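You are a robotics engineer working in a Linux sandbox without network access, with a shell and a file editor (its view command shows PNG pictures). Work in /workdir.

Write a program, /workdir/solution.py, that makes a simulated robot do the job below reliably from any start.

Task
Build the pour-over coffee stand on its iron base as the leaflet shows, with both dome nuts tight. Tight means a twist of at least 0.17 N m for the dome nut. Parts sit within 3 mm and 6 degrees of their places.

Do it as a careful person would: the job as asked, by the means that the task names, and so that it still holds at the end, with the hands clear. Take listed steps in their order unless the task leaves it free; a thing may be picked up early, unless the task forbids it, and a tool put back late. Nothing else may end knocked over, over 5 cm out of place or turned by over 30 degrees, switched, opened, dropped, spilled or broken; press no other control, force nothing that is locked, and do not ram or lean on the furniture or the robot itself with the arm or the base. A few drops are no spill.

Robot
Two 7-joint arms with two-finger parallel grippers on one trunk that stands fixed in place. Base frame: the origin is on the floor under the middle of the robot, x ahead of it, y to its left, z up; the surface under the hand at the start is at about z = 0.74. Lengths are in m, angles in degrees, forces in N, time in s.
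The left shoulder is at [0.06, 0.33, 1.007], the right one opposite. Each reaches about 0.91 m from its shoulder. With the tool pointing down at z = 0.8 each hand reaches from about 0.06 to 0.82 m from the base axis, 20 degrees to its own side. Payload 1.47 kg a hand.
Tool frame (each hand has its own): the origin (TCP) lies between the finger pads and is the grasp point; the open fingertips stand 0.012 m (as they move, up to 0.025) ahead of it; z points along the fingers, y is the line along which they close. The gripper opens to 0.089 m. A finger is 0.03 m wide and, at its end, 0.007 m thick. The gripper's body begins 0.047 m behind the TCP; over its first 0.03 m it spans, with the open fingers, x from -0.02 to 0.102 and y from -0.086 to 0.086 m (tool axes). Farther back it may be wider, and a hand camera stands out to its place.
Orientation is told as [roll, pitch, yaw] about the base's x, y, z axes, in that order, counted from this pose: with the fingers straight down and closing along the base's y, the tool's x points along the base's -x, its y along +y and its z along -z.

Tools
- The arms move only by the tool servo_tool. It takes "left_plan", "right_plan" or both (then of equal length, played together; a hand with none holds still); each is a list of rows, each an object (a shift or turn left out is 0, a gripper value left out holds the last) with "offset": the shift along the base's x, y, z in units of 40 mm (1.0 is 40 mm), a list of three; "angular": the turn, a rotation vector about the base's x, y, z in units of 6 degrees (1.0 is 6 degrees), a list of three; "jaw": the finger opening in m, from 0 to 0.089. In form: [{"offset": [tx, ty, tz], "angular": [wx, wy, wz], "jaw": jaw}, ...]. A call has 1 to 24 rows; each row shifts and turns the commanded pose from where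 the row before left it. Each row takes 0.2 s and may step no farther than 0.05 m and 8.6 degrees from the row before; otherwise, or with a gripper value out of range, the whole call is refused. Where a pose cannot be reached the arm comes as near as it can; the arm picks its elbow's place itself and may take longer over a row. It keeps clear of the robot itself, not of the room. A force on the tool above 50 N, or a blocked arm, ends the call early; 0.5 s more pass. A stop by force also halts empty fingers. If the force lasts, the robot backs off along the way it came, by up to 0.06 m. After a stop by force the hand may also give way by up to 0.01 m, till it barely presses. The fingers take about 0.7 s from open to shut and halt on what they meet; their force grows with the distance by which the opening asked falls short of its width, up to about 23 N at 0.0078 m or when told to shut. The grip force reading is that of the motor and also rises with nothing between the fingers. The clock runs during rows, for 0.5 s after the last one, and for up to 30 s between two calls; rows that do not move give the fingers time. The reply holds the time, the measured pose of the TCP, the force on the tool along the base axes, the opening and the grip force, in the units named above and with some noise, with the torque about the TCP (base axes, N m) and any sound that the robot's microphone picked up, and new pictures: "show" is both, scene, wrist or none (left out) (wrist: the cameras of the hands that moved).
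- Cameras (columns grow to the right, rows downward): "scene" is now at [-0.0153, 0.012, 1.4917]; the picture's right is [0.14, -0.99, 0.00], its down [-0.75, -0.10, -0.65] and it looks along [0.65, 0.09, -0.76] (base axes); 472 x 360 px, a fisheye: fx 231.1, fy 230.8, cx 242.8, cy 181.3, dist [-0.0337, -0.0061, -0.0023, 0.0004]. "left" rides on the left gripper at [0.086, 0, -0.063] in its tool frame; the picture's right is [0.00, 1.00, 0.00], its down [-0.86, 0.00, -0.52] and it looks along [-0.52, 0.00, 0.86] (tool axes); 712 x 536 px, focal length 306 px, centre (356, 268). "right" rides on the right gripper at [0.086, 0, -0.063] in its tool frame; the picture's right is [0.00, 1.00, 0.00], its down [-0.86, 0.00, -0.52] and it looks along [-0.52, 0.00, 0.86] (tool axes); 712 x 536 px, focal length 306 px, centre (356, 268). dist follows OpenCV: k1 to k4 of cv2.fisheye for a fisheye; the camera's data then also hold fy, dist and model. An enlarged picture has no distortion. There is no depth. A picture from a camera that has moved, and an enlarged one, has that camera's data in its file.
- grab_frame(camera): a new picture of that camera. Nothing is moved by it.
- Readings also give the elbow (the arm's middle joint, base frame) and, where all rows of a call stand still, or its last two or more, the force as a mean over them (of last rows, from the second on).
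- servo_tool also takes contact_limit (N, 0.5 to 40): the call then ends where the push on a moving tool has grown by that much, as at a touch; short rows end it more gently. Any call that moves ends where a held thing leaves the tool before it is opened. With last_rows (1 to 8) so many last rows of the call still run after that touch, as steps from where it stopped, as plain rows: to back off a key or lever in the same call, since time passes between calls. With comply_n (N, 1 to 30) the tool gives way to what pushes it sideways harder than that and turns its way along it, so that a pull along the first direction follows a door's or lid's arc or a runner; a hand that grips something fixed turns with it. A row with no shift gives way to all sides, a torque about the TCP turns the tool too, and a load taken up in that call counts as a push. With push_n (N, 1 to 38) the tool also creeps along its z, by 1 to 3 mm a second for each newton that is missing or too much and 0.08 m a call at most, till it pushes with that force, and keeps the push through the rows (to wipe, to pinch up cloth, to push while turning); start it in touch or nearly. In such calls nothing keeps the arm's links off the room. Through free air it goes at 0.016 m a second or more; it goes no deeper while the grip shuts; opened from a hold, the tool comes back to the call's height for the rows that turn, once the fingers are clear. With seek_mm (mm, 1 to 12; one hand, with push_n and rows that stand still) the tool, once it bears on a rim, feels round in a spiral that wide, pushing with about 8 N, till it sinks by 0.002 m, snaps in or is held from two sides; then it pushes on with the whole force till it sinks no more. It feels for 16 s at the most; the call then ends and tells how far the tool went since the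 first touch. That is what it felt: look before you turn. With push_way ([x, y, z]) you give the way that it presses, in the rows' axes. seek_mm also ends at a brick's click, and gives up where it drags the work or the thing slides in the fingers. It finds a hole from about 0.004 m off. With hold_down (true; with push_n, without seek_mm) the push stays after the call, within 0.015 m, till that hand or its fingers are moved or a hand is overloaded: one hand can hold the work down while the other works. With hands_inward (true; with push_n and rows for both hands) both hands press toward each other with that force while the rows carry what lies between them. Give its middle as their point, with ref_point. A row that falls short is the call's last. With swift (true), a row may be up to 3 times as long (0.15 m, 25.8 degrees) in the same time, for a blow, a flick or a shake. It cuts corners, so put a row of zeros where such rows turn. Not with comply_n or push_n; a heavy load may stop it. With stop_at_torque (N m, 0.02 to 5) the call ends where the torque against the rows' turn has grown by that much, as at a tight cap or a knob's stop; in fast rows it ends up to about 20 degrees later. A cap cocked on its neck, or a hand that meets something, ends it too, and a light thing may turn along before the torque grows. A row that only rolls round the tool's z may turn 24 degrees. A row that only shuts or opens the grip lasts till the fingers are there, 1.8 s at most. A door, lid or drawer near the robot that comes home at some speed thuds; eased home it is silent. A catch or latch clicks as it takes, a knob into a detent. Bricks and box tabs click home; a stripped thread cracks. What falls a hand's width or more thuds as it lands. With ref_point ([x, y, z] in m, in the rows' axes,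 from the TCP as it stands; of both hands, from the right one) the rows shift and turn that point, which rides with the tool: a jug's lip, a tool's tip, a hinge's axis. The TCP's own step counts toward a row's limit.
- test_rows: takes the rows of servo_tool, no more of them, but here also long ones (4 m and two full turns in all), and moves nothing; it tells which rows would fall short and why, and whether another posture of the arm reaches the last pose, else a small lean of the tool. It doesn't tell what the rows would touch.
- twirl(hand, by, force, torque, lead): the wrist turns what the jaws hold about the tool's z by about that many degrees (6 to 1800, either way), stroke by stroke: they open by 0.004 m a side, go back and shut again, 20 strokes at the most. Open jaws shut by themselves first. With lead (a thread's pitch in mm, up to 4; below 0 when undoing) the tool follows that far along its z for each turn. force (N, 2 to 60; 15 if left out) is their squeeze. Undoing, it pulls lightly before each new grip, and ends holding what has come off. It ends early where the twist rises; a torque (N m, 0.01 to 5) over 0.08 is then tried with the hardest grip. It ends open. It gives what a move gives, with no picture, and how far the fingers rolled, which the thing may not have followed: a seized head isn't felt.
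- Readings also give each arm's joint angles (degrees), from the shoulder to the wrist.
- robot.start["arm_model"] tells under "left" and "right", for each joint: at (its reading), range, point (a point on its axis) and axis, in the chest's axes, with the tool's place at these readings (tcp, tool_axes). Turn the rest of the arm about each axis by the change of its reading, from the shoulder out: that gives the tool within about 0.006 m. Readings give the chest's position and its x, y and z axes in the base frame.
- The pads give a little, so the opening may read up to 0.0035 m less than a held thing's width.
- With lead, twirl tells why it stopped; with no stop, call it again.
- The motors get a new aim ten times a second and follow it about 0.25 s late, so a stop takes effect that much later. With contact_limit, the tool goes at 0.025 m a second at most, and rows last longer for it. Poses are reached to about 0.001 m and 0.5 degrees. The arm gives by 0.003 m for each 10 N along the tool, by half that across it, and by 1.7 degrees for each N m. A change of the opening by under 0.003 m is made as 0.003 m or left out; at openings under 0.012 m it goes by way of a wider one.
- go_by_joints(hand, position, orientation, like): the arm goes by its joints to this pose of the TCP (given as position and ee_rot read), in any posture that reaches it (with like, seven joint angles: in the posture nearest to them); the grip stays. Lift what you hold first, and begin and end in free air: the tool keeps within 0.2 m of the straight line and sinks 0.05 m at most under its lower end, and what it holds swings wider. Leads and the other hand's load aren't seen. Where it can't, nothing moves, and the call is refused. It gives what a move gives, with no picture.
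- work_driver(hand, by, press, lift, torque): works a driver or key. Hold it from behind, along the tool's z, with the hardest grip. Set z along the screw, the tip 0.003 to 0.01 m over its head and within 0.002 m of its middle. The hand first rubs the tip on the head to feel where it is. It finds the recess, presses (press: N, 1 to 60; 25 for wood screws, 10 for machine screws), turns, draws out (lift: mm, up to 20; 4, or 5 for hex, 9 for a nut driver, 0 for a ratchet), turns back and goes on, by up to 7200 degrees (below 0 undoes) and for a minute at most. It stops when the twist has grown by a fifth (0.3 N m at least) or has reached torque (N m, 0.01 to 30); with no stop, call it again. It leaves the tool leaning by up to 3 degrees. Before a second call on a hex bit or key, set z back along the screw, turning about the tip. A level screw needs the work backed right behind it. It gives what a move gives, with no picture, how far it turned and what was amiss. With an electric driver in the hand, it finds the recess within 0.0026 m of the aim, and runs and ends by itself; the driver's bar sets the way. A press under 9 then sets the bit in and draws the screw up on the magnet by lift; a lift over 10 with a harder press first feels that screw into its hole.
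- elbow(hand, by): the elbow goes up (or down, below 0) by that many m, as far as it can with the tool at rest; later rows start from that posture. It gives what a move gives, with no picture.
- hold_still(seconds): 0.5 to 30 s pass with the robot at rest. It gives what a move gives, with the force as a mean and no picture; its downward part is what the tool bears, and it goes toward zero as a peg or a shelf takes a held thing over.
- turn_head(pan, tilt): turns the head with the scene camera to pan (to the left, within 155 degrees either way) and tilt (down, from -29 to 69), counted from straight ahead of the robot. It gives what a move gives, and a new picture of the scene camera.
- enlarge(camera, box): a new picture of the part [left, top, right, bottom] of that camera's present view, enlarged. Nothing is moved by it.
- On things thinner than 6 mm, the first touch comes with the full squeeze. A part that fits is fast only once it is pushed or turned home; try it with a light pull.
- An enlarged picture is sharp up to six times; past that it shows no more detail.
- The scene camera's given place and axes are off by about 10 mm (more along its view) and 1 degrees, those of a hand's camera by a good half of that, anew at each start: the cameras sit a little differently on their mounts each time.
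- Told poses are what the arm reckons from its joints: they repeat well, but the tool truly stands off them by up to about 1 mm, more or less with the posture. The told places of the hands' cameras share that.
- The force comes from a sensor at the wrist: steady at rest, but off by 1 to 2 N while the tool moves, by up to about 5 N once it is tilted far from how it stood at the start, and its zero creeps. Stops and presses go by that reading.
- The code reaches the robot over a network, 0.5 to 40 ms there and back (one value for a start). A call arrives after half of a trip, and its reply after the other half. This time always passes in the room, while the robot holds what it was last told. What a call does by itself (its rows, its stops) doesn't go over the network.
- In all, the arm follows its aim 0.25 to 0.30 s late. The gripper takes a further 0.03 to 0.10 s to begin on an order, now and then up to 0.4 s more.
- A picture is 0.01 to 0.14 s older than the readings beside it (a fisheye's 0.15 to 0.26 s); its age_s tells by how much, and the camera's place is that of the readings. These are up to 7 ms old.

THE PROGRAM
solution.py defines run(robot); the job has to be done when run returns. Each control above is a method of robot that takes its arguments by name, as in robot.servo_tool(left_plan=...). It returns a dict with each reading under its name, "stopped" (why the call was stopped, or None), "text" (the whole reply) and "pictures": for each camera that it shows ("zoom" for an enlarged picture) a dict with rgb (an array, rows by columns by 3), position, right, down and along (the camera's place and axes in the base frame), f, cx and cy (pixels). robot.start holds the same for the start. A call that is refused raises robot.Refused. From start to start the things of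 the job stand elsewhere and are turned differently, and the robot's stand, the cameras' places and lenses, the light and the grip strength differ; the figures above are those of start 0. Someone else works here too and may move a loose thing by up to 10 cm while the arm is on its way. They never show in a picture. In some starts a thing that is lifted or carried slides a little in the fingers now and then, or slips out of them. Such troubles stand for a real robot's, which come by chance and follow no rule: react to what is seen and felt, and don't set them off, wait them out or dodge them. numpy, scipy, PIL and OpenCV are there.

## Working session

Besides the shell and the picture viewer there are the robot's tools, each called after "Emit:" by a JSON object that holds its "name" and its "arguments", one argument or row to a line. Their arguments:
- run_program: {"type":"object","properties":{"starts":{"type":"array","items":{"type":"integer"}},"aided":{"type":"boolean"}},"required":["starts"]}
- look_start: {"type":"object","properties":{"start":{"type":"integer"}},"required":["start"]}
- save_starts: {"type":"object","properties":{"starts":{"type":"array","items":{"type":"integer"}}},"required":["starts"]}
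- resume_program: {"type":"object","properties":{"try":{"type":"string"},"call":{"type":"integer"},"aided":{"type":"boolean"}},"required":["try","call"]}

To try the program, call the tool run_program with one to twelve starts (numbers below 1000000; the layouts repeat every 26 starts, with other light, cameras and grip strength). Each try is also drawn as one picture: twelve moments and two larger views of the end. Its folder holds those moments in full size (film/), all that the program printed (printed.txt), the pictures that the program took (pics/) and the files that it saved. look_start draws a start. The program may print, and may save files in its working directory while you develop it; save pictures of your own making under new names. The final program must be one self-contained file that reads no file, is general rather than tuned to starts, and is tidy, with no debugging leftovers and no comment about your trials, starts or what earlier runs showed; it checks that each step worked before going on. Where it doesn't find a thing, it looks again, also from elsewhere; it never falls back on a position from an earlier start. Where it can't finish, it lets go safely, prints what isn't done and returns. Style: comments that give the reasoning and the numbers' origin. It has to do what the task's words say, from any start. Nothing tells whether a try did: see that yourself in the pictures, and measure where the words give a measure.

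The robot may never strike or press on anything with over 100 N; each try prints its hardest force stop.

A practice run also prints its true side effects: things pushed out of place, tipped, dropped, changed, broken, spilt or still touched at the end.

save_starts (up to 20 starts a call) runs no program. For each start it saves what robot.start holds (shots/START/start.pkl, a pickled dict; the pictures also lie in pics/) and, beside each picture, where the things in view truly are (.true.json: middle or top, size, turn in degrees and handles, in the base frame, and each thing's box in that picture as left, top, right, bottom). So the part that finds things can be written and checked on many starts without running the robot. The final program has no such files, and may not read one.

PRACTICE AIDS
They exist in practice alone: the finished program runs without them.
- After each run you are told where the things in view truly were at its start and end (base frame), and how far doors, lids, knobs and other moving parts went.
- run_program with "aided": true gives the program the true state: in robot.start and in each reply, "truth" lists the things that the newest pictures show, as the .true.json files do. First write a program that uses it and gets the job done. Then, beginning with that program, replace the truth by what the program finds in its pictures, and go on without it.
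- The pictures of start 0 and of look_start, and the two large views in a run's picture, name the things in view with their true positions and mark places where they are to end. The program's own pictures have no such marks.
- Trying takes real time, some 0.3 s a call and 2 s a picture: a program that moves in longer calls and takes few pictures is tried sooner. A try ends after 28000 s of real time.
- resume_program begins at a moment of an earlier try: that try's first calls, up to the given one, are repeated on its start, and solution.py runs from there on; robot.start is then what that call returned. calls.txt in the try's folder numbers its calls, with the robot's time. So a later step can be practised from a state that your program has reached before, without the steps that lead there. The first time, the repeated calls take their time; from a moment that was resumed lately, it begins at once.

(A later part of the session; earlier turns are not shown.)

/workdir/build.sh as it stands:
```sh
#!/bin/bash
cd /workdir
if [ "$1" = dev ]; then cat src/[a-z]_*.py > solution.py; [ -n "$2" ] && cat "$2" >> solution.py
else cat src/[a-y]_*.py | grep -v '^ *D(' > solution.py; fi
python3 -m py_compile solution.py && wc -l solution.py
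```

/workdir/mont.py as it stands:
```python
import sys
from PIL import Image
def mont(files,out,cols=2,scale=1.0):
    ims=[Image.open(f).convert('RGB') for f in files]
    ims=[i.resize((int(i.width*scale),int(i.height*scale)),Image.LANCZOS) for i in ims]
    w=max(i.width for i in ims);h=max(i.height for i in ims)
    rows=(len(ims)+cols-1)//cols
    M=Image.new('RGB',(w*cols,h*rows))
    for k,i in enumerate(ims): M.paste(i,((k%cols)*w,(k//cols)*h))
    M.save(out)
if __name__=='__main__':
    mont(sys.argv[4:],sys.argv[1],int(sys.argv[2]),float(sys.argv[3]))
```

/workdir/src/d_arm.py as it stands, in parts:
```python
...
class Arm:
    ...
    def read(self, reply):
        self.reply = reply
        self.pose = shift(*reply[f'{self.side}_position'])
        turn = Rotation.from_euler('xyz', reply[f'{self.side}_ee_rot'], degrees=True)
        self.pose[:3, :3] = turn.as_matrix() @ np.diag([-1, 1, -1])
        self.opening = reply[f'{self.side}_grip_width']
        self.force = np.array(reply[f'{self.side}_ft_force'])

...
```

```bash
cd /workdir && sed -i '/^UP = np.array/d' src/a_head.py && sed -i '/self.force = np.array/d' src/d_arm.py && python3 - <<'E'
import glob
for f in sorted(glob.glob('/workdir/src/[a-y]_*.py')):
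    s=open(f).read().strip('\n')+'\n'
    open(f,'w').write(s if 'a_head' in f else '\n\n'+s)
E
./build.sh && grep -n "\bUP\b\|D(\|_fmt" solution.py
```

```text
1557 solution.py
```

Emit:
{"name": "run_program", "arguments": {
  "starts": [13,14,15,16,17,18]
}}

```text
start 13: the program ran to its end; ended at 750 s after 304 calls; force stops 0; side effects: none; picture: runs/025_start13/film.png
truly, at the start (base frame, m): iron stand base middle [0.657, -0.002, 0.759], turned -89.0 degrees; walnut post middle [0.768, 0.123, 0.814], turned -99.0 degrees; walnut post middle [0.758, 0.063, 0.814], turned -99.0 degrees; glass beaker middle [0.488, 0.191, 0.786], turned -158.0 degrees; brass bridge middle [0.5, -0.006, 0.758], turned -66.0 degrees; teal dripper middle [0.525, -0.19, 0.773], turned 167.0 degrees; mesh filter middle [0.734, -0.183, 0.772], turned 35.0 degrees; dome nut middle [0.626, 0.264, 0.75], turned -7.0 degrees; dome nut middle [0.609, 0.174, 0.75], turned -94.0 degrees; crank grip middle [0.565, -0.288, 0.758], turned -90.0 degrees; bridge rest middle [0.5, -0.006, 0.747], turned -66.0 degrees; crank nut middle [0.645, -0.278, 0.749], turned -90.0 degrees; mill crank middle [0.565, -0.391, 0.751], turned -90.0 degrees; crank spacer middle [0.645, -0.335, 0.744], turned -90.0 degrees; red tape gun middle [0.569, 0.454, 0.769], turned 10.0 degrees; grind setting ring middle [0.645, -0.4, 0.75], turned -90.0 degrees
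truly, at the end (base frame, m): iron stand base middle [0.657, -0.002, 0.759], turned -89.0 degrees; walnut post middle [0.656, 0.074, 0.82], turned -90.0 degrees; walnut post middle [0.658, -0.077, 0.82], turned -89.0 degrees; glass beaker middle [0.657, -0.001, 0.8], turned 158.0 degrees; brass bridge middle [0.656, -0.002, 0.87], turned -89.0 degrees; teal dripper middle [0.656, -0.001, 0.895], turned -133.0 degrees; mesh filter middle [0.656, -0.002, 0.91], turned 80.0 degrees; dome nut middle [0.656, 0.074, 0.884], turned -61.0 degrees; dome nut middle [0.658, -0.077, 0.884], turned -162.0 degrees; brown carton back bottom flap middle [0.436, 0.67, 0.751], turned to 0.0 degrees (shut 90.0, open 0.0); brown carton back wall middle [0.525, 0.67, 0.751], turned to 178.0 degrees (shut 90.0, open 0.0); brown carton front bottom flap middle [0.436, 0.81, 0.742], turned to 0.0 degrees (shut 90.0, open 0.0); ring burr middle [0.56, -0.628, 0.75], turned -90.0 degrees; brown carton left bottom flap middle [0.44, 0.84, 0.748], turned to 0.0 degrees (shut 90.0, open 0.0); grounds drawer middle [0.597, -0.725, 0.762], turned -90.0 degrees; brown carton back top flap middle [0.614, 0.67, 0.751], turned to 0.0 degrees (shut 90.0, open 0.0)
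truly, parts that move: brown carton back bottom flap turns from 90 (shut) to 0 (open) degrees: 0 at the start, 0 to 0 on the way, 0 at the end; brown carton right bottom flap turns from 90 (shut) to 0 (open) degrees: -0 at the start, -0 to -0 on the way, -0 at the end; brown carton back wall turns from 90 (shut) to 0 (open) degrees: 178 at the start, 178 to 178 on the way, 178 at the end; brown carton right wall turns from 90 (shut) to 0 (open) degrees: 2 at the start, 2 to 2 on the way, 2 at the end; brown carton front bottom flap turns from 90 (shut) to 0 (open) degrees: 0 at the start, 0 to 0 on the way, 0 at the end; brown carton left bottom flap turns from 90 (shut) to 0 (open) degrees: 0 at the start, 0 to 0 on the way, 0 at the end; brown carton back top flap turns from 90 (shut) to 0 (open) degrees: 0 at the start, 0 to 0 on the way, 0 at the end; brown carton left wall turns from 90 (shut) to 0 (open) degrees: 2 at the start, 2 to 2 on the way, 2 at the end
The stand is built.

start 14: the program ran to its end; ended at 857 s after 390 calls; force stops 0; side effects: none; picture: runs/025_start14/film.png
truly, at the start (base frame, m): iron stand base middle [0.649, 0.029, 0.759], turned -87.0 degrees; walnut post middle [0.748, 0.012, 0.814], turned -86.0 degrees; walnut post middle [0.753, -0.048, 0.814], turned -86.0 degrees; glass beaker middle [0.406, 0.176, 0.786], turned -4.0 degrees; brass bridge middle [0.538, -0.017, 0.758], turned -90.0 degrees; teal dripper middle [0.596, -0.191, 0.773], turned 95.0 degrees; mesh filter middle [0.732, -0.183, 0.772], turned -27.0 degrees; dome nut middle [0.544, 0.144, 0.75], turned -16.0 degrees; dome nut middle [0.478, 0.227, 0.75], turned -169.0 degrees; red tape gun middle [0.569, 0.454, 0.769],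 turned 10.0 degrees; crank grip middle [0.565, -0.288, 0.758], turned -90.0 degrees; bridge rest middle [0.538, -0.017, 0.747], turned -90.0 degrees; crank nut middle [0.645, -0.278, 0.749], turned -90.0 degrees; mill crank middle [0.565, -0.391, 0.751], turned -90.0 degrees; crank spacer middle [0.645, -0.335, 0.744], turned -90.0 degrees
truly, at the end (base frame, m): iron stand base middle [0.649, 0.029, 0.759], turned -87.0 degrees; walnut post middle [0.645, 0.105, 0.82], turned 0.0 degrees; walnut post middle [0.652, -0.046, 0.82], turned -88.0 degrees; glass beaker middle [0.649, 0.03, 0.8], turned 10.0 degrees; brass bridge middle [0.648, 0.03, 0.87], turned -88.0 degrees; teal dripper middle [0.647, 0.03, 0.895], turned 157.0 degrees; mesh filter middle [0.648, 0.031, 0.91], turned -26.0 degrees; dome nut middle [0.652, -0.046, 0.884], turned -65.0 degrees; dome nut middle [0.645, 0.105, 0.884], turned 154.0 degrees; brown carton back bottom flap middle [0.436, 0.67, 0.751], turned to 0.0 degrees (shut 90.0, open 0.0); brown carton back wall middle [0.525, 0.67, 0.751], turned to 178.0 degrees (shut 90.0, open 0.0); brown carton front bottom flap middle [0.436, 0.81, 0.742], turned to 0.0 degrees (shut 90.0, open 0.0); ring burr middle [0.56, -0.628, 0.75], turned -90.0 degrees; brown carton left bottom flap middle [0.44, 0.84, 0.748], turned to 0.0 degrees (shut 90.0, open 0.0); grounds drawer middle [0.597, -0.725, 0.762], turned -90.0 degrees; brown carton back top flap middle [0.614, 0.67, 0.751], turned to 0.0 degrees (shut 90.0, open 0.0)
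truly, parts that move: brown carton back bottom flap turns from 90 (shut) to 0 (open) degrees: 0 at the start, 0 to 0 on the way, 0 at the end; brown carton right bottom flap turns from 90 (shut) to 0 (open) degrees: -0 at the start, -0 to -0 on the way, -0 at the end; brown carton back wall turns from 90 (shut) to 0 (open) degrees: 178 at the start, 178 to 178 on the way, 178 at the end; brown carton right wall turns from 90 (shut) to 0 (open) degrees: 2 at the start, 2 to 2 on the way, 2 at the end; brown carton front bottom flap turns from 90 (shut) to 0 (open) degrees: 0 at the start, 0 to 0 on the way, 0 at the end; brown carton left bottom flap turns from 90 (shut) to 0 (open) degrees: 0 at the start, 0 to 0 on the way, 0 at the end; brown carton back top flap turns from 90 (shut) to 0 (open) degrees: 0 at the start, 0 to 0 on the way, 0 at the end
Fitting the beaker: the beaker is not where it was.
Fitting the filter: the filter does not sit in its place.
The stand is built.

start 15: the program ran to its end; ended at 795 s after 358 calls; force stops 0; side effects: none; picture: runs/025_start15/film.png
truly, at the start (base frame, m): iron stand base middle [0.664, -0.007, 0.759], turned -81.0 degrees; walnut post middle [0.775, 0.09, 0.814], turned -90.0 degrees; walnut post middle [0.775, 0.03, 0.814], turned -90.0 degrees; glass beaker middle [0.648, 0.194, 0.786], turned 128.0 degrees; brass bridge middle [0.535, 0.091, 0.758], turned -91.0 degrees; teal dripper middle [0.473, -0.203, 0.773], turned -26.0 degrees; mesh filter middle [0.714, -0.176, 0.772], turned -3.0 degrees; dome nut middle [0.589, 0.294, 0.75], turned -97.0 degrees; dome nut middle [0.728, 0.27, 0.75], turned 87.0 degrees; crank grip middle [0.565, -0.288, 0.758], turned -90.0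 degrees; bridge rest middle [0.535, 0.091, 0.747], turned -91.0 degrees; crank nut middle [0.645, -0.278, 0.749], turned -90.0 degrees; mill crank middle [0.565, -0.391, 0.751], turned -90.0 degrees; crank spacer middle [0.645, -0.335, 0.744], turned -90.0 degrees; grind setting ring middle [0.645, -0.4, 0.75], turned -90.0 degrees; spoked bearing ring middle [0.725, -0.298, 0.75], turned -90.0 degrees
truly, at the end (base frame, m): iron stand base middle [0.664, -0.007, 0.759], turned -81.0 degrees; walnut post middle [0.676, -0.082, 0.82], turned -80.0 degrees; walnut post middle [0.652, 0.068, 0.82], turned -82.0 degrees; glass beaker middle [0.664, -0.007, 0.8], turned 92.0 degrees; brass bridge middle [0.664, -0.007, 0.87], turned -81.0 degrees; teal dripper middle [0.664, -0.007, 0.895], turned 25.0 degrees; mesh filter middle [0.664, -0.006, 0.91], turned -26.0 degrees; dome nut middle [0.652, 0.068, 0.884], turned -99.0 degrees; dome nut middle [0.676, -0.082, 0.884], turned 1.0 degrees; brown carton back bottom flap middle [0.436, 0.67, 0.751], turned to 0.0 degrees (shut 90.0, open 0.0); brown carton back wall middle [0.525, 0.67, 0.751], turned to 178.0 degrees (shut 90.0, open 0.0); brown carton front bottom flap middle [0.436, 0.81, 0.742], turned to 0.0 degrees (shut 90.0, open 0.0); ring burr middle [0.56, -0.628, 0.75], turned -90.0 degrees; brown carton left bottom flap middle [0.44, 0.84, 0.748], turned to 0.0 degrees (shut 90.0, open 0.0); grounds drawer middle [0.597, -0.725, 0.762], turned -90.0 degrees; brown carton back top flap middle [0.614, 0.67, 0.751], turned to 0.0 degrees (shut 90.0, open 0.0)
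truly, parts that move: brown carton back bottom flap turns from 90 (shut) to 0 (open) degrees: 0 at the start, 0 to 0 on the way, 0 at the end; brown carton right bottom flap turns from 90 (shut) to 0 (open) degrees: -0 at the start, -0 to -0 on the way, -0 at the end; brown carton back wall turns from 90 (shut) to 0 (open) degrees: 178 at the start, 178 to 178 on the way, 178 at the end; brown carton right wall turns from 90 (shut) to 0 (open) degrees: 2 at the start, 2 to 2 on the way, 2 at the end; brown carton front bottom flap turns from 90 (shut) to 0 (open) degrees: 0 at the start, 0 to 0 on the way, 0 at the end; brown carton left bottom flap turns from 90 (shut) to 0 (open) degrees: 0 at the start, 0 to 0 on the way, 0 at the end; brown carton right top flap turns from 90 (shut) to 0 (open) degrees: -0 at the start, -0 to -0 on the way, -0 at the end; brown carton back top flap turns from 90 (shut) to 0 (open) degrees: 0 at the start, 0 to 0 on the way, 0 at the end
Fitting the nut: a part slipped out of the left hand.
The stand is built.

start 16: the program ran to its end; ended at 747 s after 319 calls; force stops 0; side effects: none; picture: runs/025_start16/film.png
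truly, at the start (base frame, m): iron stand base middle [0.652, -0.057, 0.759], turned -93.0 degrees; walnut post middle [0.763, 0.074, 0.814], turned -93.0 degrees; walnut post middle [0.76, 0.014, 0.814], turned -93.0 degrees; glass beaker middle [0.444, 0.121, 0.786], turned 40.0 degrees; brass bridge middle [0.531, -0.095, 0.758], turned -102.0 degrees; teal dripper middle [0.531, -0.292, 0.773], turned -165.0 degrees; mesh filter middle [0.664, -0.25, 0.772], turned 75.0 degrees; dome nut middle [0.602, 0.135, 0.75], turned -119.0 degrees; dome nut middle [0.519, 0.068, 0.75], turned 105.0 degrees; bridge rest middle [0.531, -0.095, 0.747], turned -102.0 degrees; crank grip middle [0.565, -0.388, 0.758], turned -90.0 degrees; red tape gun middle [0.569, 0.354, 0.769], turned 10.0 degrees; crank nut middle [0.645, -0.378, 0.749], turned -90.0 degrees; mill crank middle [0.565, -0.491, 0.751], turned -90.0 degrees; crank spacer middle [0.645, -0.435, 0.744], turned -90.0 degrees; post holder middle [0.761, 0.044, 0.756], turned -93.0 degrees
truly, at the end (base frame, m): iron stand base middle [0.652, -0.057, 0.759], turned -93.0 degrees; walnut post middle [0.649, -0.132, 0.82], turned -93.0 degrees; walnut post middle [0.656, 0.019, 0.82], turned -94.0 degrees; glass beaker middle [0.653, -0.057, 0.8], turned 50.0 degrees; brass bridge middle [0.652, -0.057, 0.87], turned -93.0 degrees; teal dripper middle [0.652, -0.058, 0.895], turned -121.0 degrees; mesh filter middle [0.652, -0.058, 0.91], turned 71.0 degrees; dome nut middle [0.656, 0.019, 0.884], turned -163.0 degrees; dome nut middle [0.649, -0.132, 0.884], turned 48.0 degrees; brown carton back bottom flap middle [0.436, 0.57, 0.751], turned to 0.0 degrees (shut 90.0, open 0.0); brown carton front bottom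 flap middle [0.436, 0.71, 0.742], turned to 0.0 degrees (shut 90.0, open 0.0); brown carton left bottom flap middle [0.44, 0.74, 0.748], turned to 0.0 degrees (shut 90.0, open 0.0); brown carton back wall middle [0.525, 0.57, 0.751], turned to 178.0 degrees (shut 90.0, open 0.0); brown carton left wall middle [0.525, 0.74, 0.748], turned to 2.0 degrees (shut 90.0, open 0.0); ring burr middle [0.56, -0.728, 0.75], turned -90.0 degrees; mill crank middle [0.565, -0.491, 0.751], turned -90.0 degrees
truly, parts that move: brown carton right top flap turns from 90 (shut) to 0 (open) degrees: -0 at the start, -0 to -0 on the way, -0 at the end; brown carton right wall turns from 90 (shut) to 0 (open) degrees: 2 at the start, 2 to 2 on the way, 2 at the end; brown carton back top flap turns from 90 (shut) to 0 (open) degrees: 0 at the start, 0 to 0 on the way, 0 at the end; brown carton back bottom flap turns from 90 (shut) to 0 (open) degrees: 0 at the start, 0 to 0 on the way, 0 at the end; brown carton right bottom flap turns from 90 (shut) to 0 (open) degrees: -0 at the start, -0 to -0 on the way, -0 at the end; brown carton front bottom flap turns from 90 (shut) to 0 (open) degrees: 0 at the start, 0 to 0 on the way, 0 at the end; brown carton left bottom flap turns from 90 (shut) to 0 (open) degrees: 0 at the start, 0 to 0 on the way, 0 at the end; brown carton back wall turns from 90 (shut) to 0 (open) degrees: 178 at the start, 178 to 178 on the way, 178 at the end
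The stand is built.

start 17: the program ran to its end; ended at 707 s after 285 calls; force stops 0; side effects: none; picture: runs/025_start17/film.png
truly, at the start (base frame, m): iron stand base middle [0.659, -0.036, 0.759], turned -95.0 degrees; walnut post middle [0.778, 0.051, 0.814], turned -94.0 degrees; walnut post middle [0.774, -0.009, 0.814], turned -94.0 degrees; glass beaker middle [0.63, 0.198, 0.786], turned 29.0 degrees; brass bridge middle [0.521, -0.021, 0.758], turned -100.0 degrees; teal dripper middle [0.597, -0.234, 0.773], turned -171.0 degrees; mesh filter middle [0.756, -0.209, 0.772], turned -84.0 degrees; dome nut middle [0.496, 0.24, 0.75], turned -30.0 degrees; dome nut middle [0.39, 0.062, 0.75], turned -130.0 degrees; bridge rest middle [0.521, -0.021, 0.747], turned -100.0 degrees; crank grip middle [0.565, -0.338, 0.758], turned -90.0 degrees; crank nut middle [0.645, -0.328, 0.749], turned -90.0 degrees; mill crank middle [0.565, -0.441, 0.751], turned -90.0 degrees; crank spacer middle [0.645, -0.385, 0.744], turned -90.0 degrees; red tape gun middle [0.569, 0.404, 0.769], turned 10.0 degrees; grind setting ring middle [0.645, -0.45, 0.75], turned -90.0 degrees
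truly, at the end (base frame, m): iron stand base middle [0.659, -0.036, 0.759], turned -95.0 degrees; walnut post middle [0.665, 0.039, 0.82], turned -97.0 degrees; walnut post middle [0.652, -0.112, 0.82], turned -96.0 degrees; glass beaker middle [0.659, -0.036, 0.8], turned -20.0 degrees; brass bridge middle [0.658, -0.037, 0.87], turned -94.0 degrees; teal dripper middle [0.659, -0.037, 0.895], turned -160.0 degrees; mesh filter middle [0.66, -0.038, 0.91], turned -75.0 degrees; dome nut middle [0.665, 0.039, 0.884], turned -26.0 degrees; dome nut middle [0.652, -0.112, 0.884], turned -172.0 degrees; brown carton back bottom flap middle [0.436, 0.62, 0.751], turned to 0.0 degrees (shut 90.0, open 0.0); brown carton front bottom flap middle [0.436, 0.76, 0.742], turned to 0.0 degrees (shut 90.0, open 0.0); brown carton back wall middle [0.525, 0.62, 0.751], turned to 178.0 degrees (shut 90.0, open 0.0); brown carton left bottom flap middle [0.44, 0.79, 0.748], turned to 0.0 degrees (shut 90.0, open 0.0); ring burr middle [0.56, -0.678, 0.75], turned -90.0 degrees; brown carton left wall middle [0.525, 0.79, 0.748], turned to 2.0 degrees (shut 90.0, open 0.0); brown carton back top flap middle [0.614, 0.62, 0.751], turned to 0.0 degrees (shut 90.0, open 0.0)
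truly, parts that move: brown carton back bottom flap turns from 90 (shut) to 0 (open) degrees: 0 at the start, 0 to 0 on the way, 0 at the end; brown carton right bottom flap turns from 90 (shut) to 0 (open) degrees: -0 at the start, -0 to -0 on the way, -0 at the end; brown carton front bottom flap turns from 90 (shut) to 0 (open) degrees: 0 at the start, 0 to 0 on the way, 0 at the end; brown carton back wall turns from 90 (shut) to 0 (open) degrees: 178 at the start, 178 to 178 on the way, 178 at the end; brown carton left bottom flap turns from 90 (shut) to 0 (open) degrees: 0 at the start, 0 to 0 on the way, 0 at the end; brown carton right wall turns from 90 (shut) to 0 (open) degrees: 2 at the start, 2 to 2 on the way, 2 at the end; brown carton right top flap turns from 90 (shut) to 0 (open) degrees: -0 at the start, -0 to -0 on the way, -0 at the end; brown carton back top flap turns from 90 (shut) to 0 (open) degrees: 0 at the start, 0 to 0 on the way, 0 at the end
The stand is built.

start 18: the program ran to its end; ended at 877 s after 374 calls; force stops 0; side effects: none; picture: runs/025_start18/film.png
truly, at the start (base frame, m): iron stand base middle [0.661, 0.067, 0.759], turned -86.0 degrees; walnut post middle [0.768, 0.114, 0.814], turned -91.0 degrees; walnut post middle [0.767, 0.054, 0.814], turned -91.0 degrees; glass beaker middle [0.739, 0.267, 0.786], turned -27.0 degrees; brass bridge middle [0.539, -0.003, 0.758], turned -98.0 degrees; teal dripper middle [0.55, -0.172, 0.773], turned 19.0 degrees; mesh filter middle [0.7, -0.122, 0.772], turned -98.0 degrees; dome nut middle [0.44, 0.054, 0.75], turned 83.0 degrees; dome nut middle [0.537, 0.155, 0.75], turned -53.0 degrees; bridge rest middle [0.539, -0.003, 0.747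], turned -98.0 degrees; crank grip middle [0.565, -0.288, 0.758], turned -90.0 degrees; red tape gun middle [0.569, 0.454, 0.769], turned 10.0 degrees
truly, at the end (base frame, m): iron stand base middle [0.661, 0.067, 0.759], turned -86.0 degrees; walnut post middle [0.667, -0.009, 0.82], turned -86.0 degrees; walnut post middle [0.655, 0.143, 0.82], turned -87.0 degrees; glass beaker middle [0.662, 0.067, 0.8], turned -71.0 degrees; brass bridge middle [0.66, 0.067, 0.87], turned -86.0 degrees; teal dripper middle [0.66, 0.067, 0.895], turned 84.0 degrees; mesh filter middle [0.66, 0.069, 0.91], turned -24.0 degrees; dome nut middle [0.667, -0.009, 0.884], turned 50.0 degrees; dome nut middle [0.655, 0.143, 0.884], turned -103.0 degrees; brown carton back bottom flap middle [0.436, 0.67, 0.751], turned to 0.0 degrees (shut 90.0, open 0.0); brown carton back wall middle [0.525, 0.67, 0.751], turned to 178.0 degrees (shut 90.0, open 0.0); brown carton front bottom flap middle [0.436, 0.81, 0.742], turned to 0.0 degrees (shut 90.0, open 0.0); ring burr middle [0.56, -0.628, 0.75], turned -90.0 degrees; brown carton left bottom flap middle [0.44, 0.84, 0.748], turned to 0.0 degrees (shut 90.0, open 0.0); grounds drawer middle [0.597, -0.725, 0.762], turned -90.0 degrees; brown carton back top flap middle [0.614, 0.67, 0.751], turned to 0.0 degrees (shut 90.0, open 0.0)
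truly, parts that move: brown carton back bottom flap turns from 90 (shut) to 0 (open) degrees: 0 at the start, 0 to 0 on the way, 0 at the end; brown carton right bottom flap turns from 90 (shut) to 0 (open) degrees: -0 at the start, -0 to -0 on the way, -0 at the end; brown carton back wall turns from 90 (shut) to 0 (open) degrees: 178 at the start, 178 to 178 on the way, 178 at the end; brown carton right wall turns from 90 (shut) to 0 (open) degrees: 2 at the start, 2 to 2 on the way, 2 at the end; brown carton front bottom flap turns from 90 (shut) to 0 (open) degrees: 0 at the start, 0 to 0 on the way, 0 at the end; brown carton left bottom flap turns from 90 (shut) to 0 (open) degrees: 0 at the start, 0 to 0 on the way, 0 at the end; brown carton right top flap turns from 90 (shut) to 0 (open) degrees: -0 at the start, -0 to -0 on the way, -0 at the end; brown carton back top flap turns from 90 (shut) to 0 (open) degrees: 0 at the start, 0 to 0 on the way, 0 at the end
Fitting the dripper: the dripper is not where it was.
Fitting the filter: a part slipped out of the right hand.
The stand is built.
```

View /workdir/runs/025_start14/film.png

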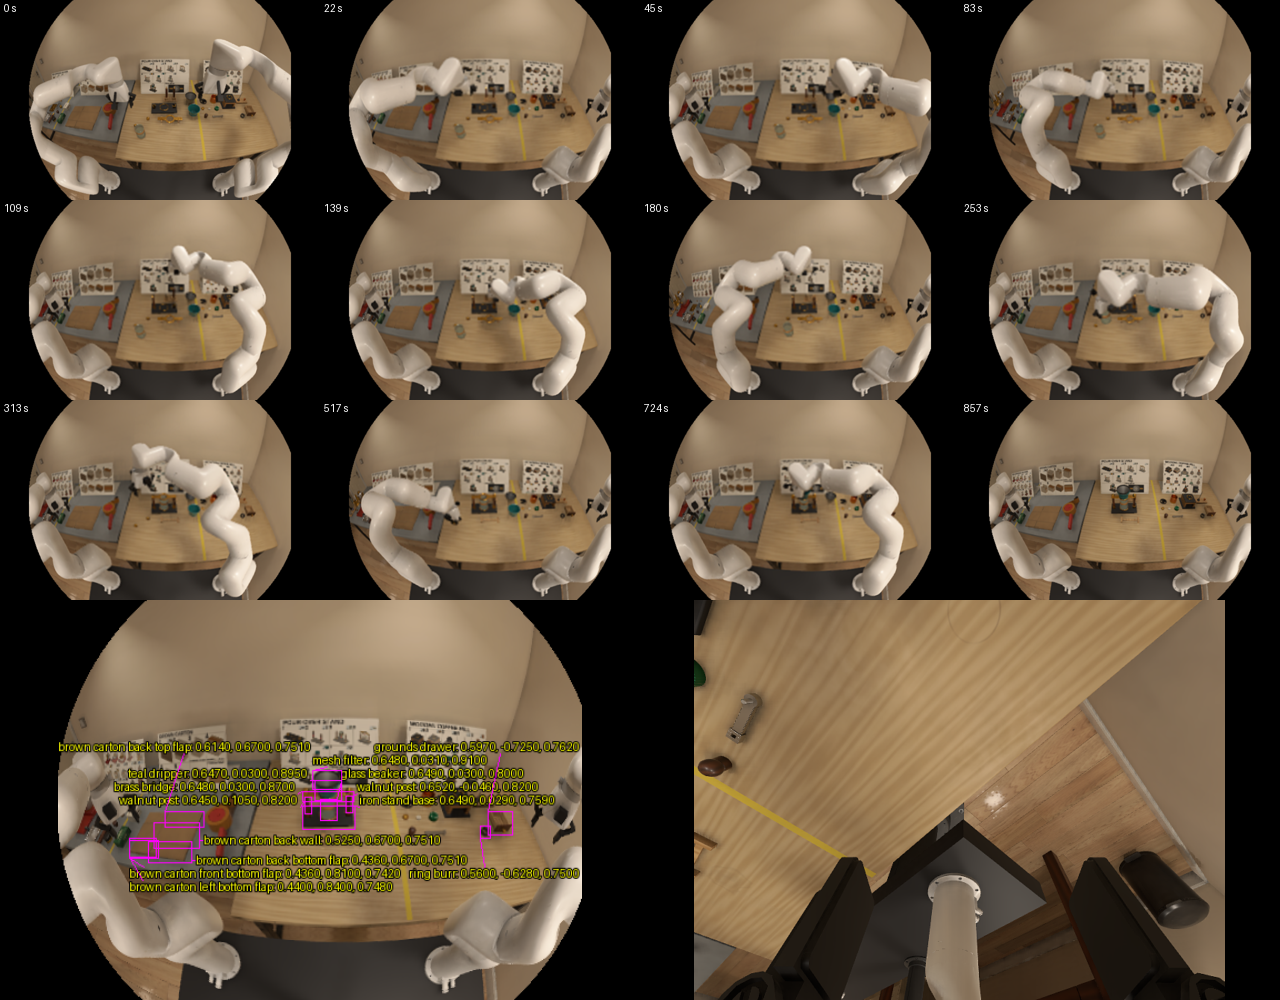

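```bash
cd /workdir; cp solution.py final_v1.py; tail -75 runs/025_start14/calls.txt | cut -c1-150; ls runs/025_start14/pics | tail -50 | grep -v json | tr '\n' ' '
```

```text
316 753.5 s servo_tool
317 758.8 s servo_tool
318 764.1 s servo_tool
319 765.2 s servo_tool
320 766.4 s servo_tool
321 767.1 s servo_tool
322 768.1 s servo_tool
323 770.8 s go_by_joints
324 772.4 s servo_tool
325 772.4 s grab_frame
326 772.4 s enlarge
327 773.6 s servo_tool
328 775.0 s go_by_joints
329 776.0 s servo_tool
330 776.0 s grab_frame
331 778.4 s go_by_joints
332 779.4 s servo_tool
333 779.4 s grab_frame
334 781.7 s go_by_joints
335 782.7 s servo_tool
336 782.7 s grab_frame
337 784.2 s go_by_joints
338 785.1 s servo_tool
339 785.1 s grab_frame
340 786.8 s go_by_joints
341 787.8 s servo_tool
342 787.8 s grab_frame
343 789.4 s go_by_joints
344 790.3 s servo_tool
345 790.3 s grab_frame
346 793.3 s go_by_joints
347 797.0 s go_by_joints
348 797.9 s servo_tool
349 797.9 s grab_frame
350 800.5 s go_by_joints
351 801.4 s servo_tool
352 801.5 s grab_frame
353 803.8 s go_by_joints
354 804.7 s servo_tool
355 804.7 s grab_frame
356 807.0 s go_by_joints
357 808.7 s servo_tool
358 808.8 s grab_frame
359 810.6 s go_by_joints
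360 811.5 s servo_tool
361 811.5 s grab_frame
362 813.1 s go_by_joints
363 814.1 s servo_tool
364 814.1 s grab_frame
365 820.8 s go_by_joints
366 822.2 s servo_tool
367 822.2 s grab_frame
368 822.2 s enlarge
369 823.0 s servo_tool
370 824.1 s servo_tool
371 825.9 s servo_tool
372 825.9 s grab_frame
373 827.3 s servo_tool
374 829.0 s servo_tool
375 830.0 s servo_tool
376 831.1 s servo_tool
377 832.3 s servo_tool
378 832.3 s grab_frame
379 833.5 s servo_tool
380 838.8 s servo_tool
381 844.0 s servo_tool
382 845.1 s servo_tool
383 846.3 s servo_tool
384 847.0 s servo_tool
385 847.9 s servo_tool
386 851.9 s go_by_joints
387 853.5 s servo_tool
388 853.5 s grab_frame
389 853.5 s enlarge
390 856.9 s go_by_joints
344_right.png 346_right.png 347_zoom.png 351_right.png 357_right.png 368_right.png 369_zoom.png 373_right.png 376_right.png 379_right.png 382_right.png 385_right.png 388_right.png 392_left.png 395_left.png 399_left.png 402_left.png 405_left.png 408_left.png 411_left.png 412_zoom.png 416_left.png 422_left.png 433_left.png 434_zoom.png 
```

```bash
cd /workdir && python3 mont.py tmp/a.png 3 0.6 runs/025_start14/pics/{357_right,368_right,369_zoom,422_left,433_left,434_zoom}.png; cat runs/025_start14/pics/369_zoom.json
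```

```text
{"position": [0.4722, 0.0449, 1.0831], "right": [0.1749, 0.9846, 0.0028], "down": [0.8449, -0.1516, 0.513], "along": [0.5055, -0.0873, -0.8583], "f": 1147.4, "cx": 232.3, "cy": -101.1, "age_s": 0.108}
```

View /workdir/tmp/a.png

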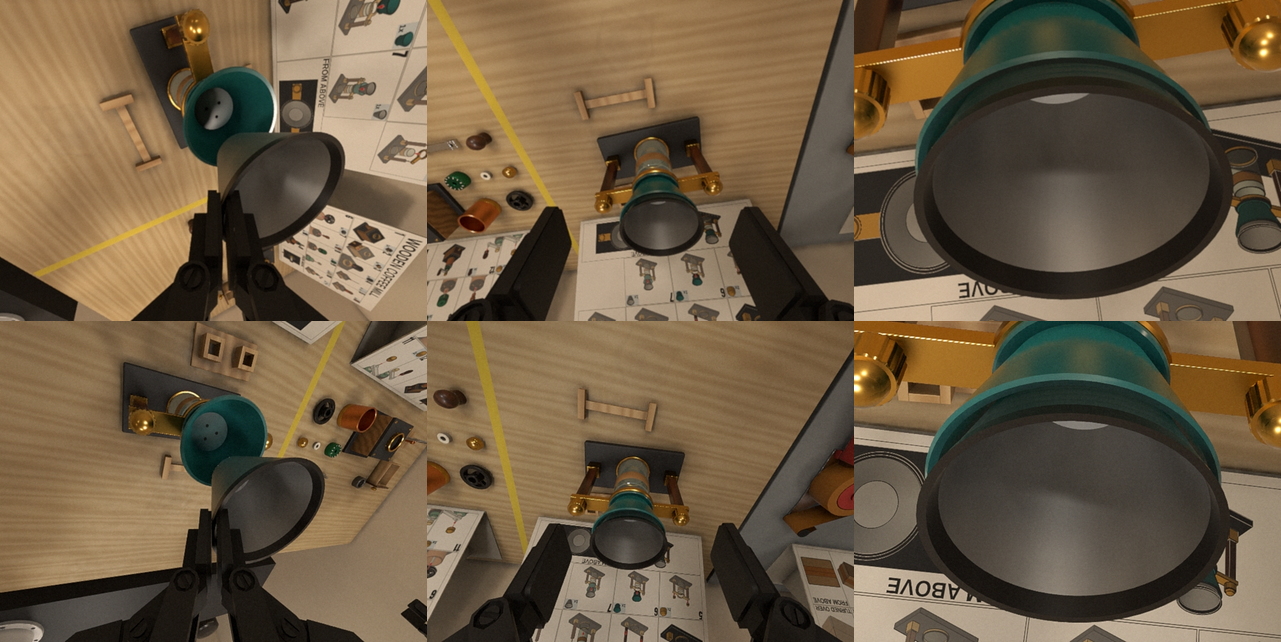

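```bash
cd /workdir && rm -rf runs/025*/pics; ls runs/025_start14; grep -h "SITS" runs/019*/log.txt runs/02[01]*/log.txt | awk '{print $2,$5,$6,$7,$11}' | sort | tr -d '()' | awk '{k=$1; s[k]=s[k]" ["$2","$3","$4" l"$5"]"} END{for(k in s) print k, s[k]}'; sed -n '/STEP 8/,$p' runs/019_start7/log.txt | cut -c1-200 | tail -28
```

```text
calls.txt
film
film.png
printed.txt
solution.py
nut  [-0.0,-0.0,0.6 l0.1] [-0.0,-0.1,1.4 l0.7] [-0.0,-0.6,1.2 l0.3] [-0.0,0.0,-0.4 l0.0] [-0.0,0.1,0.6 l0.1] [-0.1,-0.0,2.7 l0.4] [-0.1,0.0,0.7 l0.8] [-0.1,0.1,0.4 l0.8] [-0.2,-0.1,0.3 l0.2] [-0.2,-0.1,0.9 l0.9] [-0.2,-0.1,2.5 l0.8] [-0.3,0.0,0.8 l0.8] [0.0,-0.0,-0.4 l0.1] [0.0,-0.0,0.6 l0.1] [0.0,-0.4,1.7 l0.1] [0.0,-0.9,2.3 l0.7] [0.0,0.1,0.3 l0.6] [0.0,0.1,0.8 l0.1] [0.1,-0.0,2.8 l0.3] [0.1,-0.2,3.6 l0.6] [0.1,-0.3,2.8 l0.3] [0.1,-0.6,2.7 l0.5] [0.1,0.0,1.0 l0.7] [0.1,0.1,0.4 l0.2] [0.2,-0.4,1.9 l0.0] [0.2,-0.4,2.1 l0.3] [0.2,-0.9,1.8 l0.8] [0.2,-0.9,2.2 l0.5] [0.2,0.1,1.4 l0.3] [0.2,0.1,2.1 l0.7] [0.2,0.1,2.5 l0.6] [0.2,0.2,0.5 l0.5] [0.3,0.0,2.6 l0.4] [0.4,-0.1,2.5 l0.3] [0.5,0.2,3.1 l0.7] [0.6,0.3,1.4 l0.8] [0.7,0.2,3.1 l0.4] [0.8,0.1,3.1 l0.4]
base  [-0.0,0.0,-0.0 l0.1] [0.0,-0.0,-0.1 l0.1] [0.0,-0.0,-0.2 l0.2] [0.1,-0.0,-0.2 l0.3]
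beaker  [-0.0,0.4,1.1 l0.2] [-0.0,1.4,1.3 l0.3] [-0.1,0.1,1.4 l0.1] [-0.1,0.2,3.0 l0.9] [-0.1,0.3,1.1 l0.2] [-0.1,0.8,0.9 l0.2] [-0.1,1.0,0.9 l0.3] [-0.1,1.1,0.9 l0.2] [-0.4,-0.5,1.7 l0.2] [-0.4,0.5,0.8 l0.1] [-0.7,-0.1,0.8 l0.3] [0.0,0.7,1.4 l0.1] [0.1,-0.4,1.3 l0.2] [0.1,-0.6,1.2 l0.3] [0.1,0.1,3.1 l1.2] [0.1,0.1,3.3 l1.5] [0.1,0.1,3.7 l1.4] [0.1,0.3,0.8 l0.1] [0.1,0.5,1.5 l0.1] [0.3,-0.6,1.2 l0.1] [0.3,-0.8,1.1 l0.2]
bridge  [-0.0,0.4,0.7 l0.7] [-0.1,-0.1,0.0 l0.2] [-0.1,0.0,0.3 l0.4] [-0.1,0.1,-0.6 l0.3] [-0.6,-0.4,0.5 l0.6] [0.1,-0.0,0.2 l0.7] [0.2,0.1,0.7 l0.8] [0.3,-0.4,0.4 l0.6] [0.3,-0.5,0.6 l0.4] [0.4,0.6,0.6 l0.4] [0.5,-0.3,1.0 l0.8] [0.5,0.2,0.7 l0.7] [0.6,-0.1,0.7 l0.9] [0.6,-0.3,0.8 l0.5] [0.6,-0.5,0.6 l0.7] [0.8,0.6,-0.0 l0.6] [0.9,-0.3,0.7 l0.7] [0.9,0.0,0.7 l0.8] [1.0,0.6,0.1 l0.6]
filter  [-0.1,0.2,0.3 l0.3] [-0.2,1.5,0.5 l0.1] [-0.6,0.2,0.9 l0.3] [-0.8,0.6,1.2 l0.1] [-0.9,0.1,0.5 l0.8] [-1.5,1.2,1.4 l0.0] [0.0,2.7,0.6 l0.2] [0.1,0.8,0.7 l0.2] [0.1,1.3,1.1 l0.2] [0.7,2.1,0.5 l0.3] [0.8,-0.3,1.0 l0.1] [0.8,0.7,-0.2 l0.7] [1.0,0.7,0.5 l0.2] [1.1,1.1,1.3 l0.2]
dripper  [-0.0,0.0,-0.6 l0.6] [-0.1,-0.4,0.5 l0.1] [-0.2,-0.4,0.7 l0.2] [-0.2,0.4,0.2 l0.2] [-0.8,-0.0,1.4 l0.8] [0.0,-0.0,-1.1 l0.5] [0.0,0.0,-0.8 l0.4] [0.1,0.1,-1.4 l0.5] [0.2,0.3,1.1 l0.8] [0.2,1.5,0.6 l0.2] [0.3,0.8,1.0 l1.1] [0.4,0.1,0.8 l0.8] [0.4,0.7,0.1 l0.3] [0.5,0.4,0.3 l0.1] [0.5,0.9,0.4 l0.2] [0.6,1.2,0.3 l0.2] [0.9,0.8,0.8 l1.0] [1.0,-0.1,0.2 l0.1] [1.1,0.7,0.7 l0.9]
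post  [-0.0,-0.0,0.3 l0.2] [-0.0,-0.0,0.5 l0.1] [-0.0,-0.0,0.6 l0.1] [-0.0,-0.1,0.0 l0.3] [-0.0,0.0,-0.0 l0.1] [-0.0,0.0,0.0 l0.2] [-0.0,0.1,-0.0 l0.2] [-0.0,0.1,0.3 l0.2] [-0.0,0.3,0.4 l0.2] [-0.1,-0.0,0.4 l0.1] [-0.1,-0.0,0.6 l0.1] [-0.1,-0.0,0.6 l0.1] [-0.1,-0.1,0.4 l0.1] [-0.1,-0.1,0.5 l0.2] [-0.1,-0.1,0.6 l0.4] [-0.1,-0.2,0.4 l0.1] [-0.1,-0.2,0.6 l0.1] [-0.1,-0.3,0.4 l0.1] [-0.1,0.0,0.3 l0.3] [-0.1,0.0,0.7 l0.0] [-0.1,0.1,0.4 l0.2] [-0.1,0.2,0.1 l0.1] [-0.1,0.3,0.0 l0.2] [-0.2,-0.2,0.5 l0.0] [-0.2,-0.2,0.6 l0.1] [-0.2,-0.3,0.4 l0.1] [-0.2,-0.3,0.8 l0.1] [-0.2,-0.4,0.6 l0.1] [-0.2,0.2,0.9 l0.2] [-0.2,0.3,0.3 l0.2] [-0.2,0.3,0.7 l0.0] [-0.2,0.4,0.3 l0.2] [-0.3,-0.3,-0.1 l0.1] [-0.3,-0.5,0.5 l0.1] [-0.3,0.5,0.6 l0.0] [0.0,-0.0,-0.0 l0.2] [0.0,-0.0,-0.0 l0.3] [0.0,-0.0,0.0 l0.2] [0.0,-0.1,0.2 l0.1] [0.0,0.1,0.0 l0.2] [0.1,-0.2,-0.1 l0.2]
342 t776 R release<bring  [604.1, 36.2, 983.9] F [0.4, -0.3, -0.3] T [0.05, 0.04, 0.01] jaw 18.0/0 q [46, 26, -10, 84, -14, 56, -32]  
343 t777 R release<bring  [603.9, 35.9, 990.6] F [0.4, -0.4, 0.0] T [0.06, 0.06, 0.01] jaw 18.0/0 q [46, 25, -10, 84, -14, 57, -32]  
344 t778 R fly<inspect  [604.2, 35.9, 1019.1] F [0.1, -0.2, -0.2] T [0.04, 0.0, 0.0] jaw 18.0/0 q [46, 25, -9, 80, -13, 61, -33]  
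345 t782 R swing<fly  [571.2, 22.9, 1020.3] F [0.4, -0.1, 0.2] T [0.03, 0.04, 0.0] jaw 18.0/0 q [29, 31, 7, 65, -3, 83, -133]  
346 t783 R set_jaw<inspect  [571.2, 23.0, 1020.4] F [0.4, 0.0, 0.1] T [0.01, 0.05, 0.0] jaw 88.8/0 q [29, 31, 7, 65, -3, 83, -133]  
  fit#100 locate/see base v[89] sup 1.00 n 134 moved [ 0.2  0.9 -0.3] (663.3 22.8 737.1) yaw 93.7 lean 0.0
  fit#101 fit_part/sits filter v[89, 90] sup 0.90 n 605 moved [-1.5 -1.2  1.4] (661.8 21.6 876.5) yaw 77.4 lean 0.0
  SITS filter 0.9 605 (-1.5 1.2 1.4) yaw 0.6 lean 0.0
  fit#102 build/sits base v[91] sup 0.99 n 141 moved [ 0.   0.1 -0.2] (663.3 22.9 736.9) yaw 93.7 lean 0.3
  SITS base 0.99 141 (0.1 -0.0 -0.2) yaw -0.0 lean 0.3
  fit#103 build/sits post v[91] sup 1.00 n 18 moved [0.  0.1 0. ] (658.3 98.7 751.1) yaw 3.8 lean 0.2
  SITS post 1.0 18 (0.0 0.1 0.0) yaw 0.3 lean 0.2
  fit#104 build/sits post v[91] sup 1.00 n 22 moved [-0.  -0.1  0. ] (668.3 -53.1 751.1) yaw 3.7 lean 0.3
  SITS post 1.0 22 (-0.0 -0.1 0.0) yaw -0.2 lean 0.3
  fit#105 build/sits beaker v[91] sup 0.95 n 128 moved [ 0.2 -0.   3.3] (663.5 22.8 754.4) yaw -56.3 lean 1.5
  SITS beaker 0.95 128 (0.1 0.1 3.3) yaw -0.0 lean 1.5
  fit#106 build/sits bridge v[91] sup 0.90 n 125 moved [-0.1  0.1  0. ] (663.2 22.9 863.1) yaw -86.5 lean 0.2
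  SITS bridge 0.9 125 (-0.1 -0.1 0.0) yaw -0.5 lean 0.2
  fit#107 build/sits nut v[91] sup 0.90 n 31 moved [-0.1 -0.2  0.3] (668.5 -53.2 871.5) yaw 43.2 lean 0.2
  SITS nut 0.9 31 (-0.2 -0.1 0.3) yaw -0.0 lean 0.2
  fit#108 build/sits nut v[91] sup 0.73 n 33 moved [0.  0.  0.8] (658.1 98.7 872.0) yaw -22.7 lean 0.1
  SITS nut 0.73 33 (0.0 0.1 0.8) yaw -0.0 lean 0.1
  fit#109 build/sits dripper v[91] sup 0.81 n 52 moved [-0.   0.  -0.6] (663.3 22.8 858.5) yaw 78.2 lean 0.6
  SITS dripper 0.81 52 (-0.0 0.0 -0.6) yaw 0.0 lean 0.6
  fit#110 build/sits filter v[91] sup 0.89 n 223 moved [-0.3 -0.9  0.5] (663.0 21.9 875.7) yaw 76.7 lean 0.8
  SITS filter 0.89 223 (-0.9 0.1 0.5) yaw -0.1 lean 0.8
350 t787 R swing<fly  [319.7, -619.9, 1050.8] F [0.3, 0.1, 0.1] T [0.0, 0.03, 0.0] jaw 88.8/0 q [-45, -17, -2, 121, 0, 76, -2]  
real 1310 cpu 28 MB 327
```

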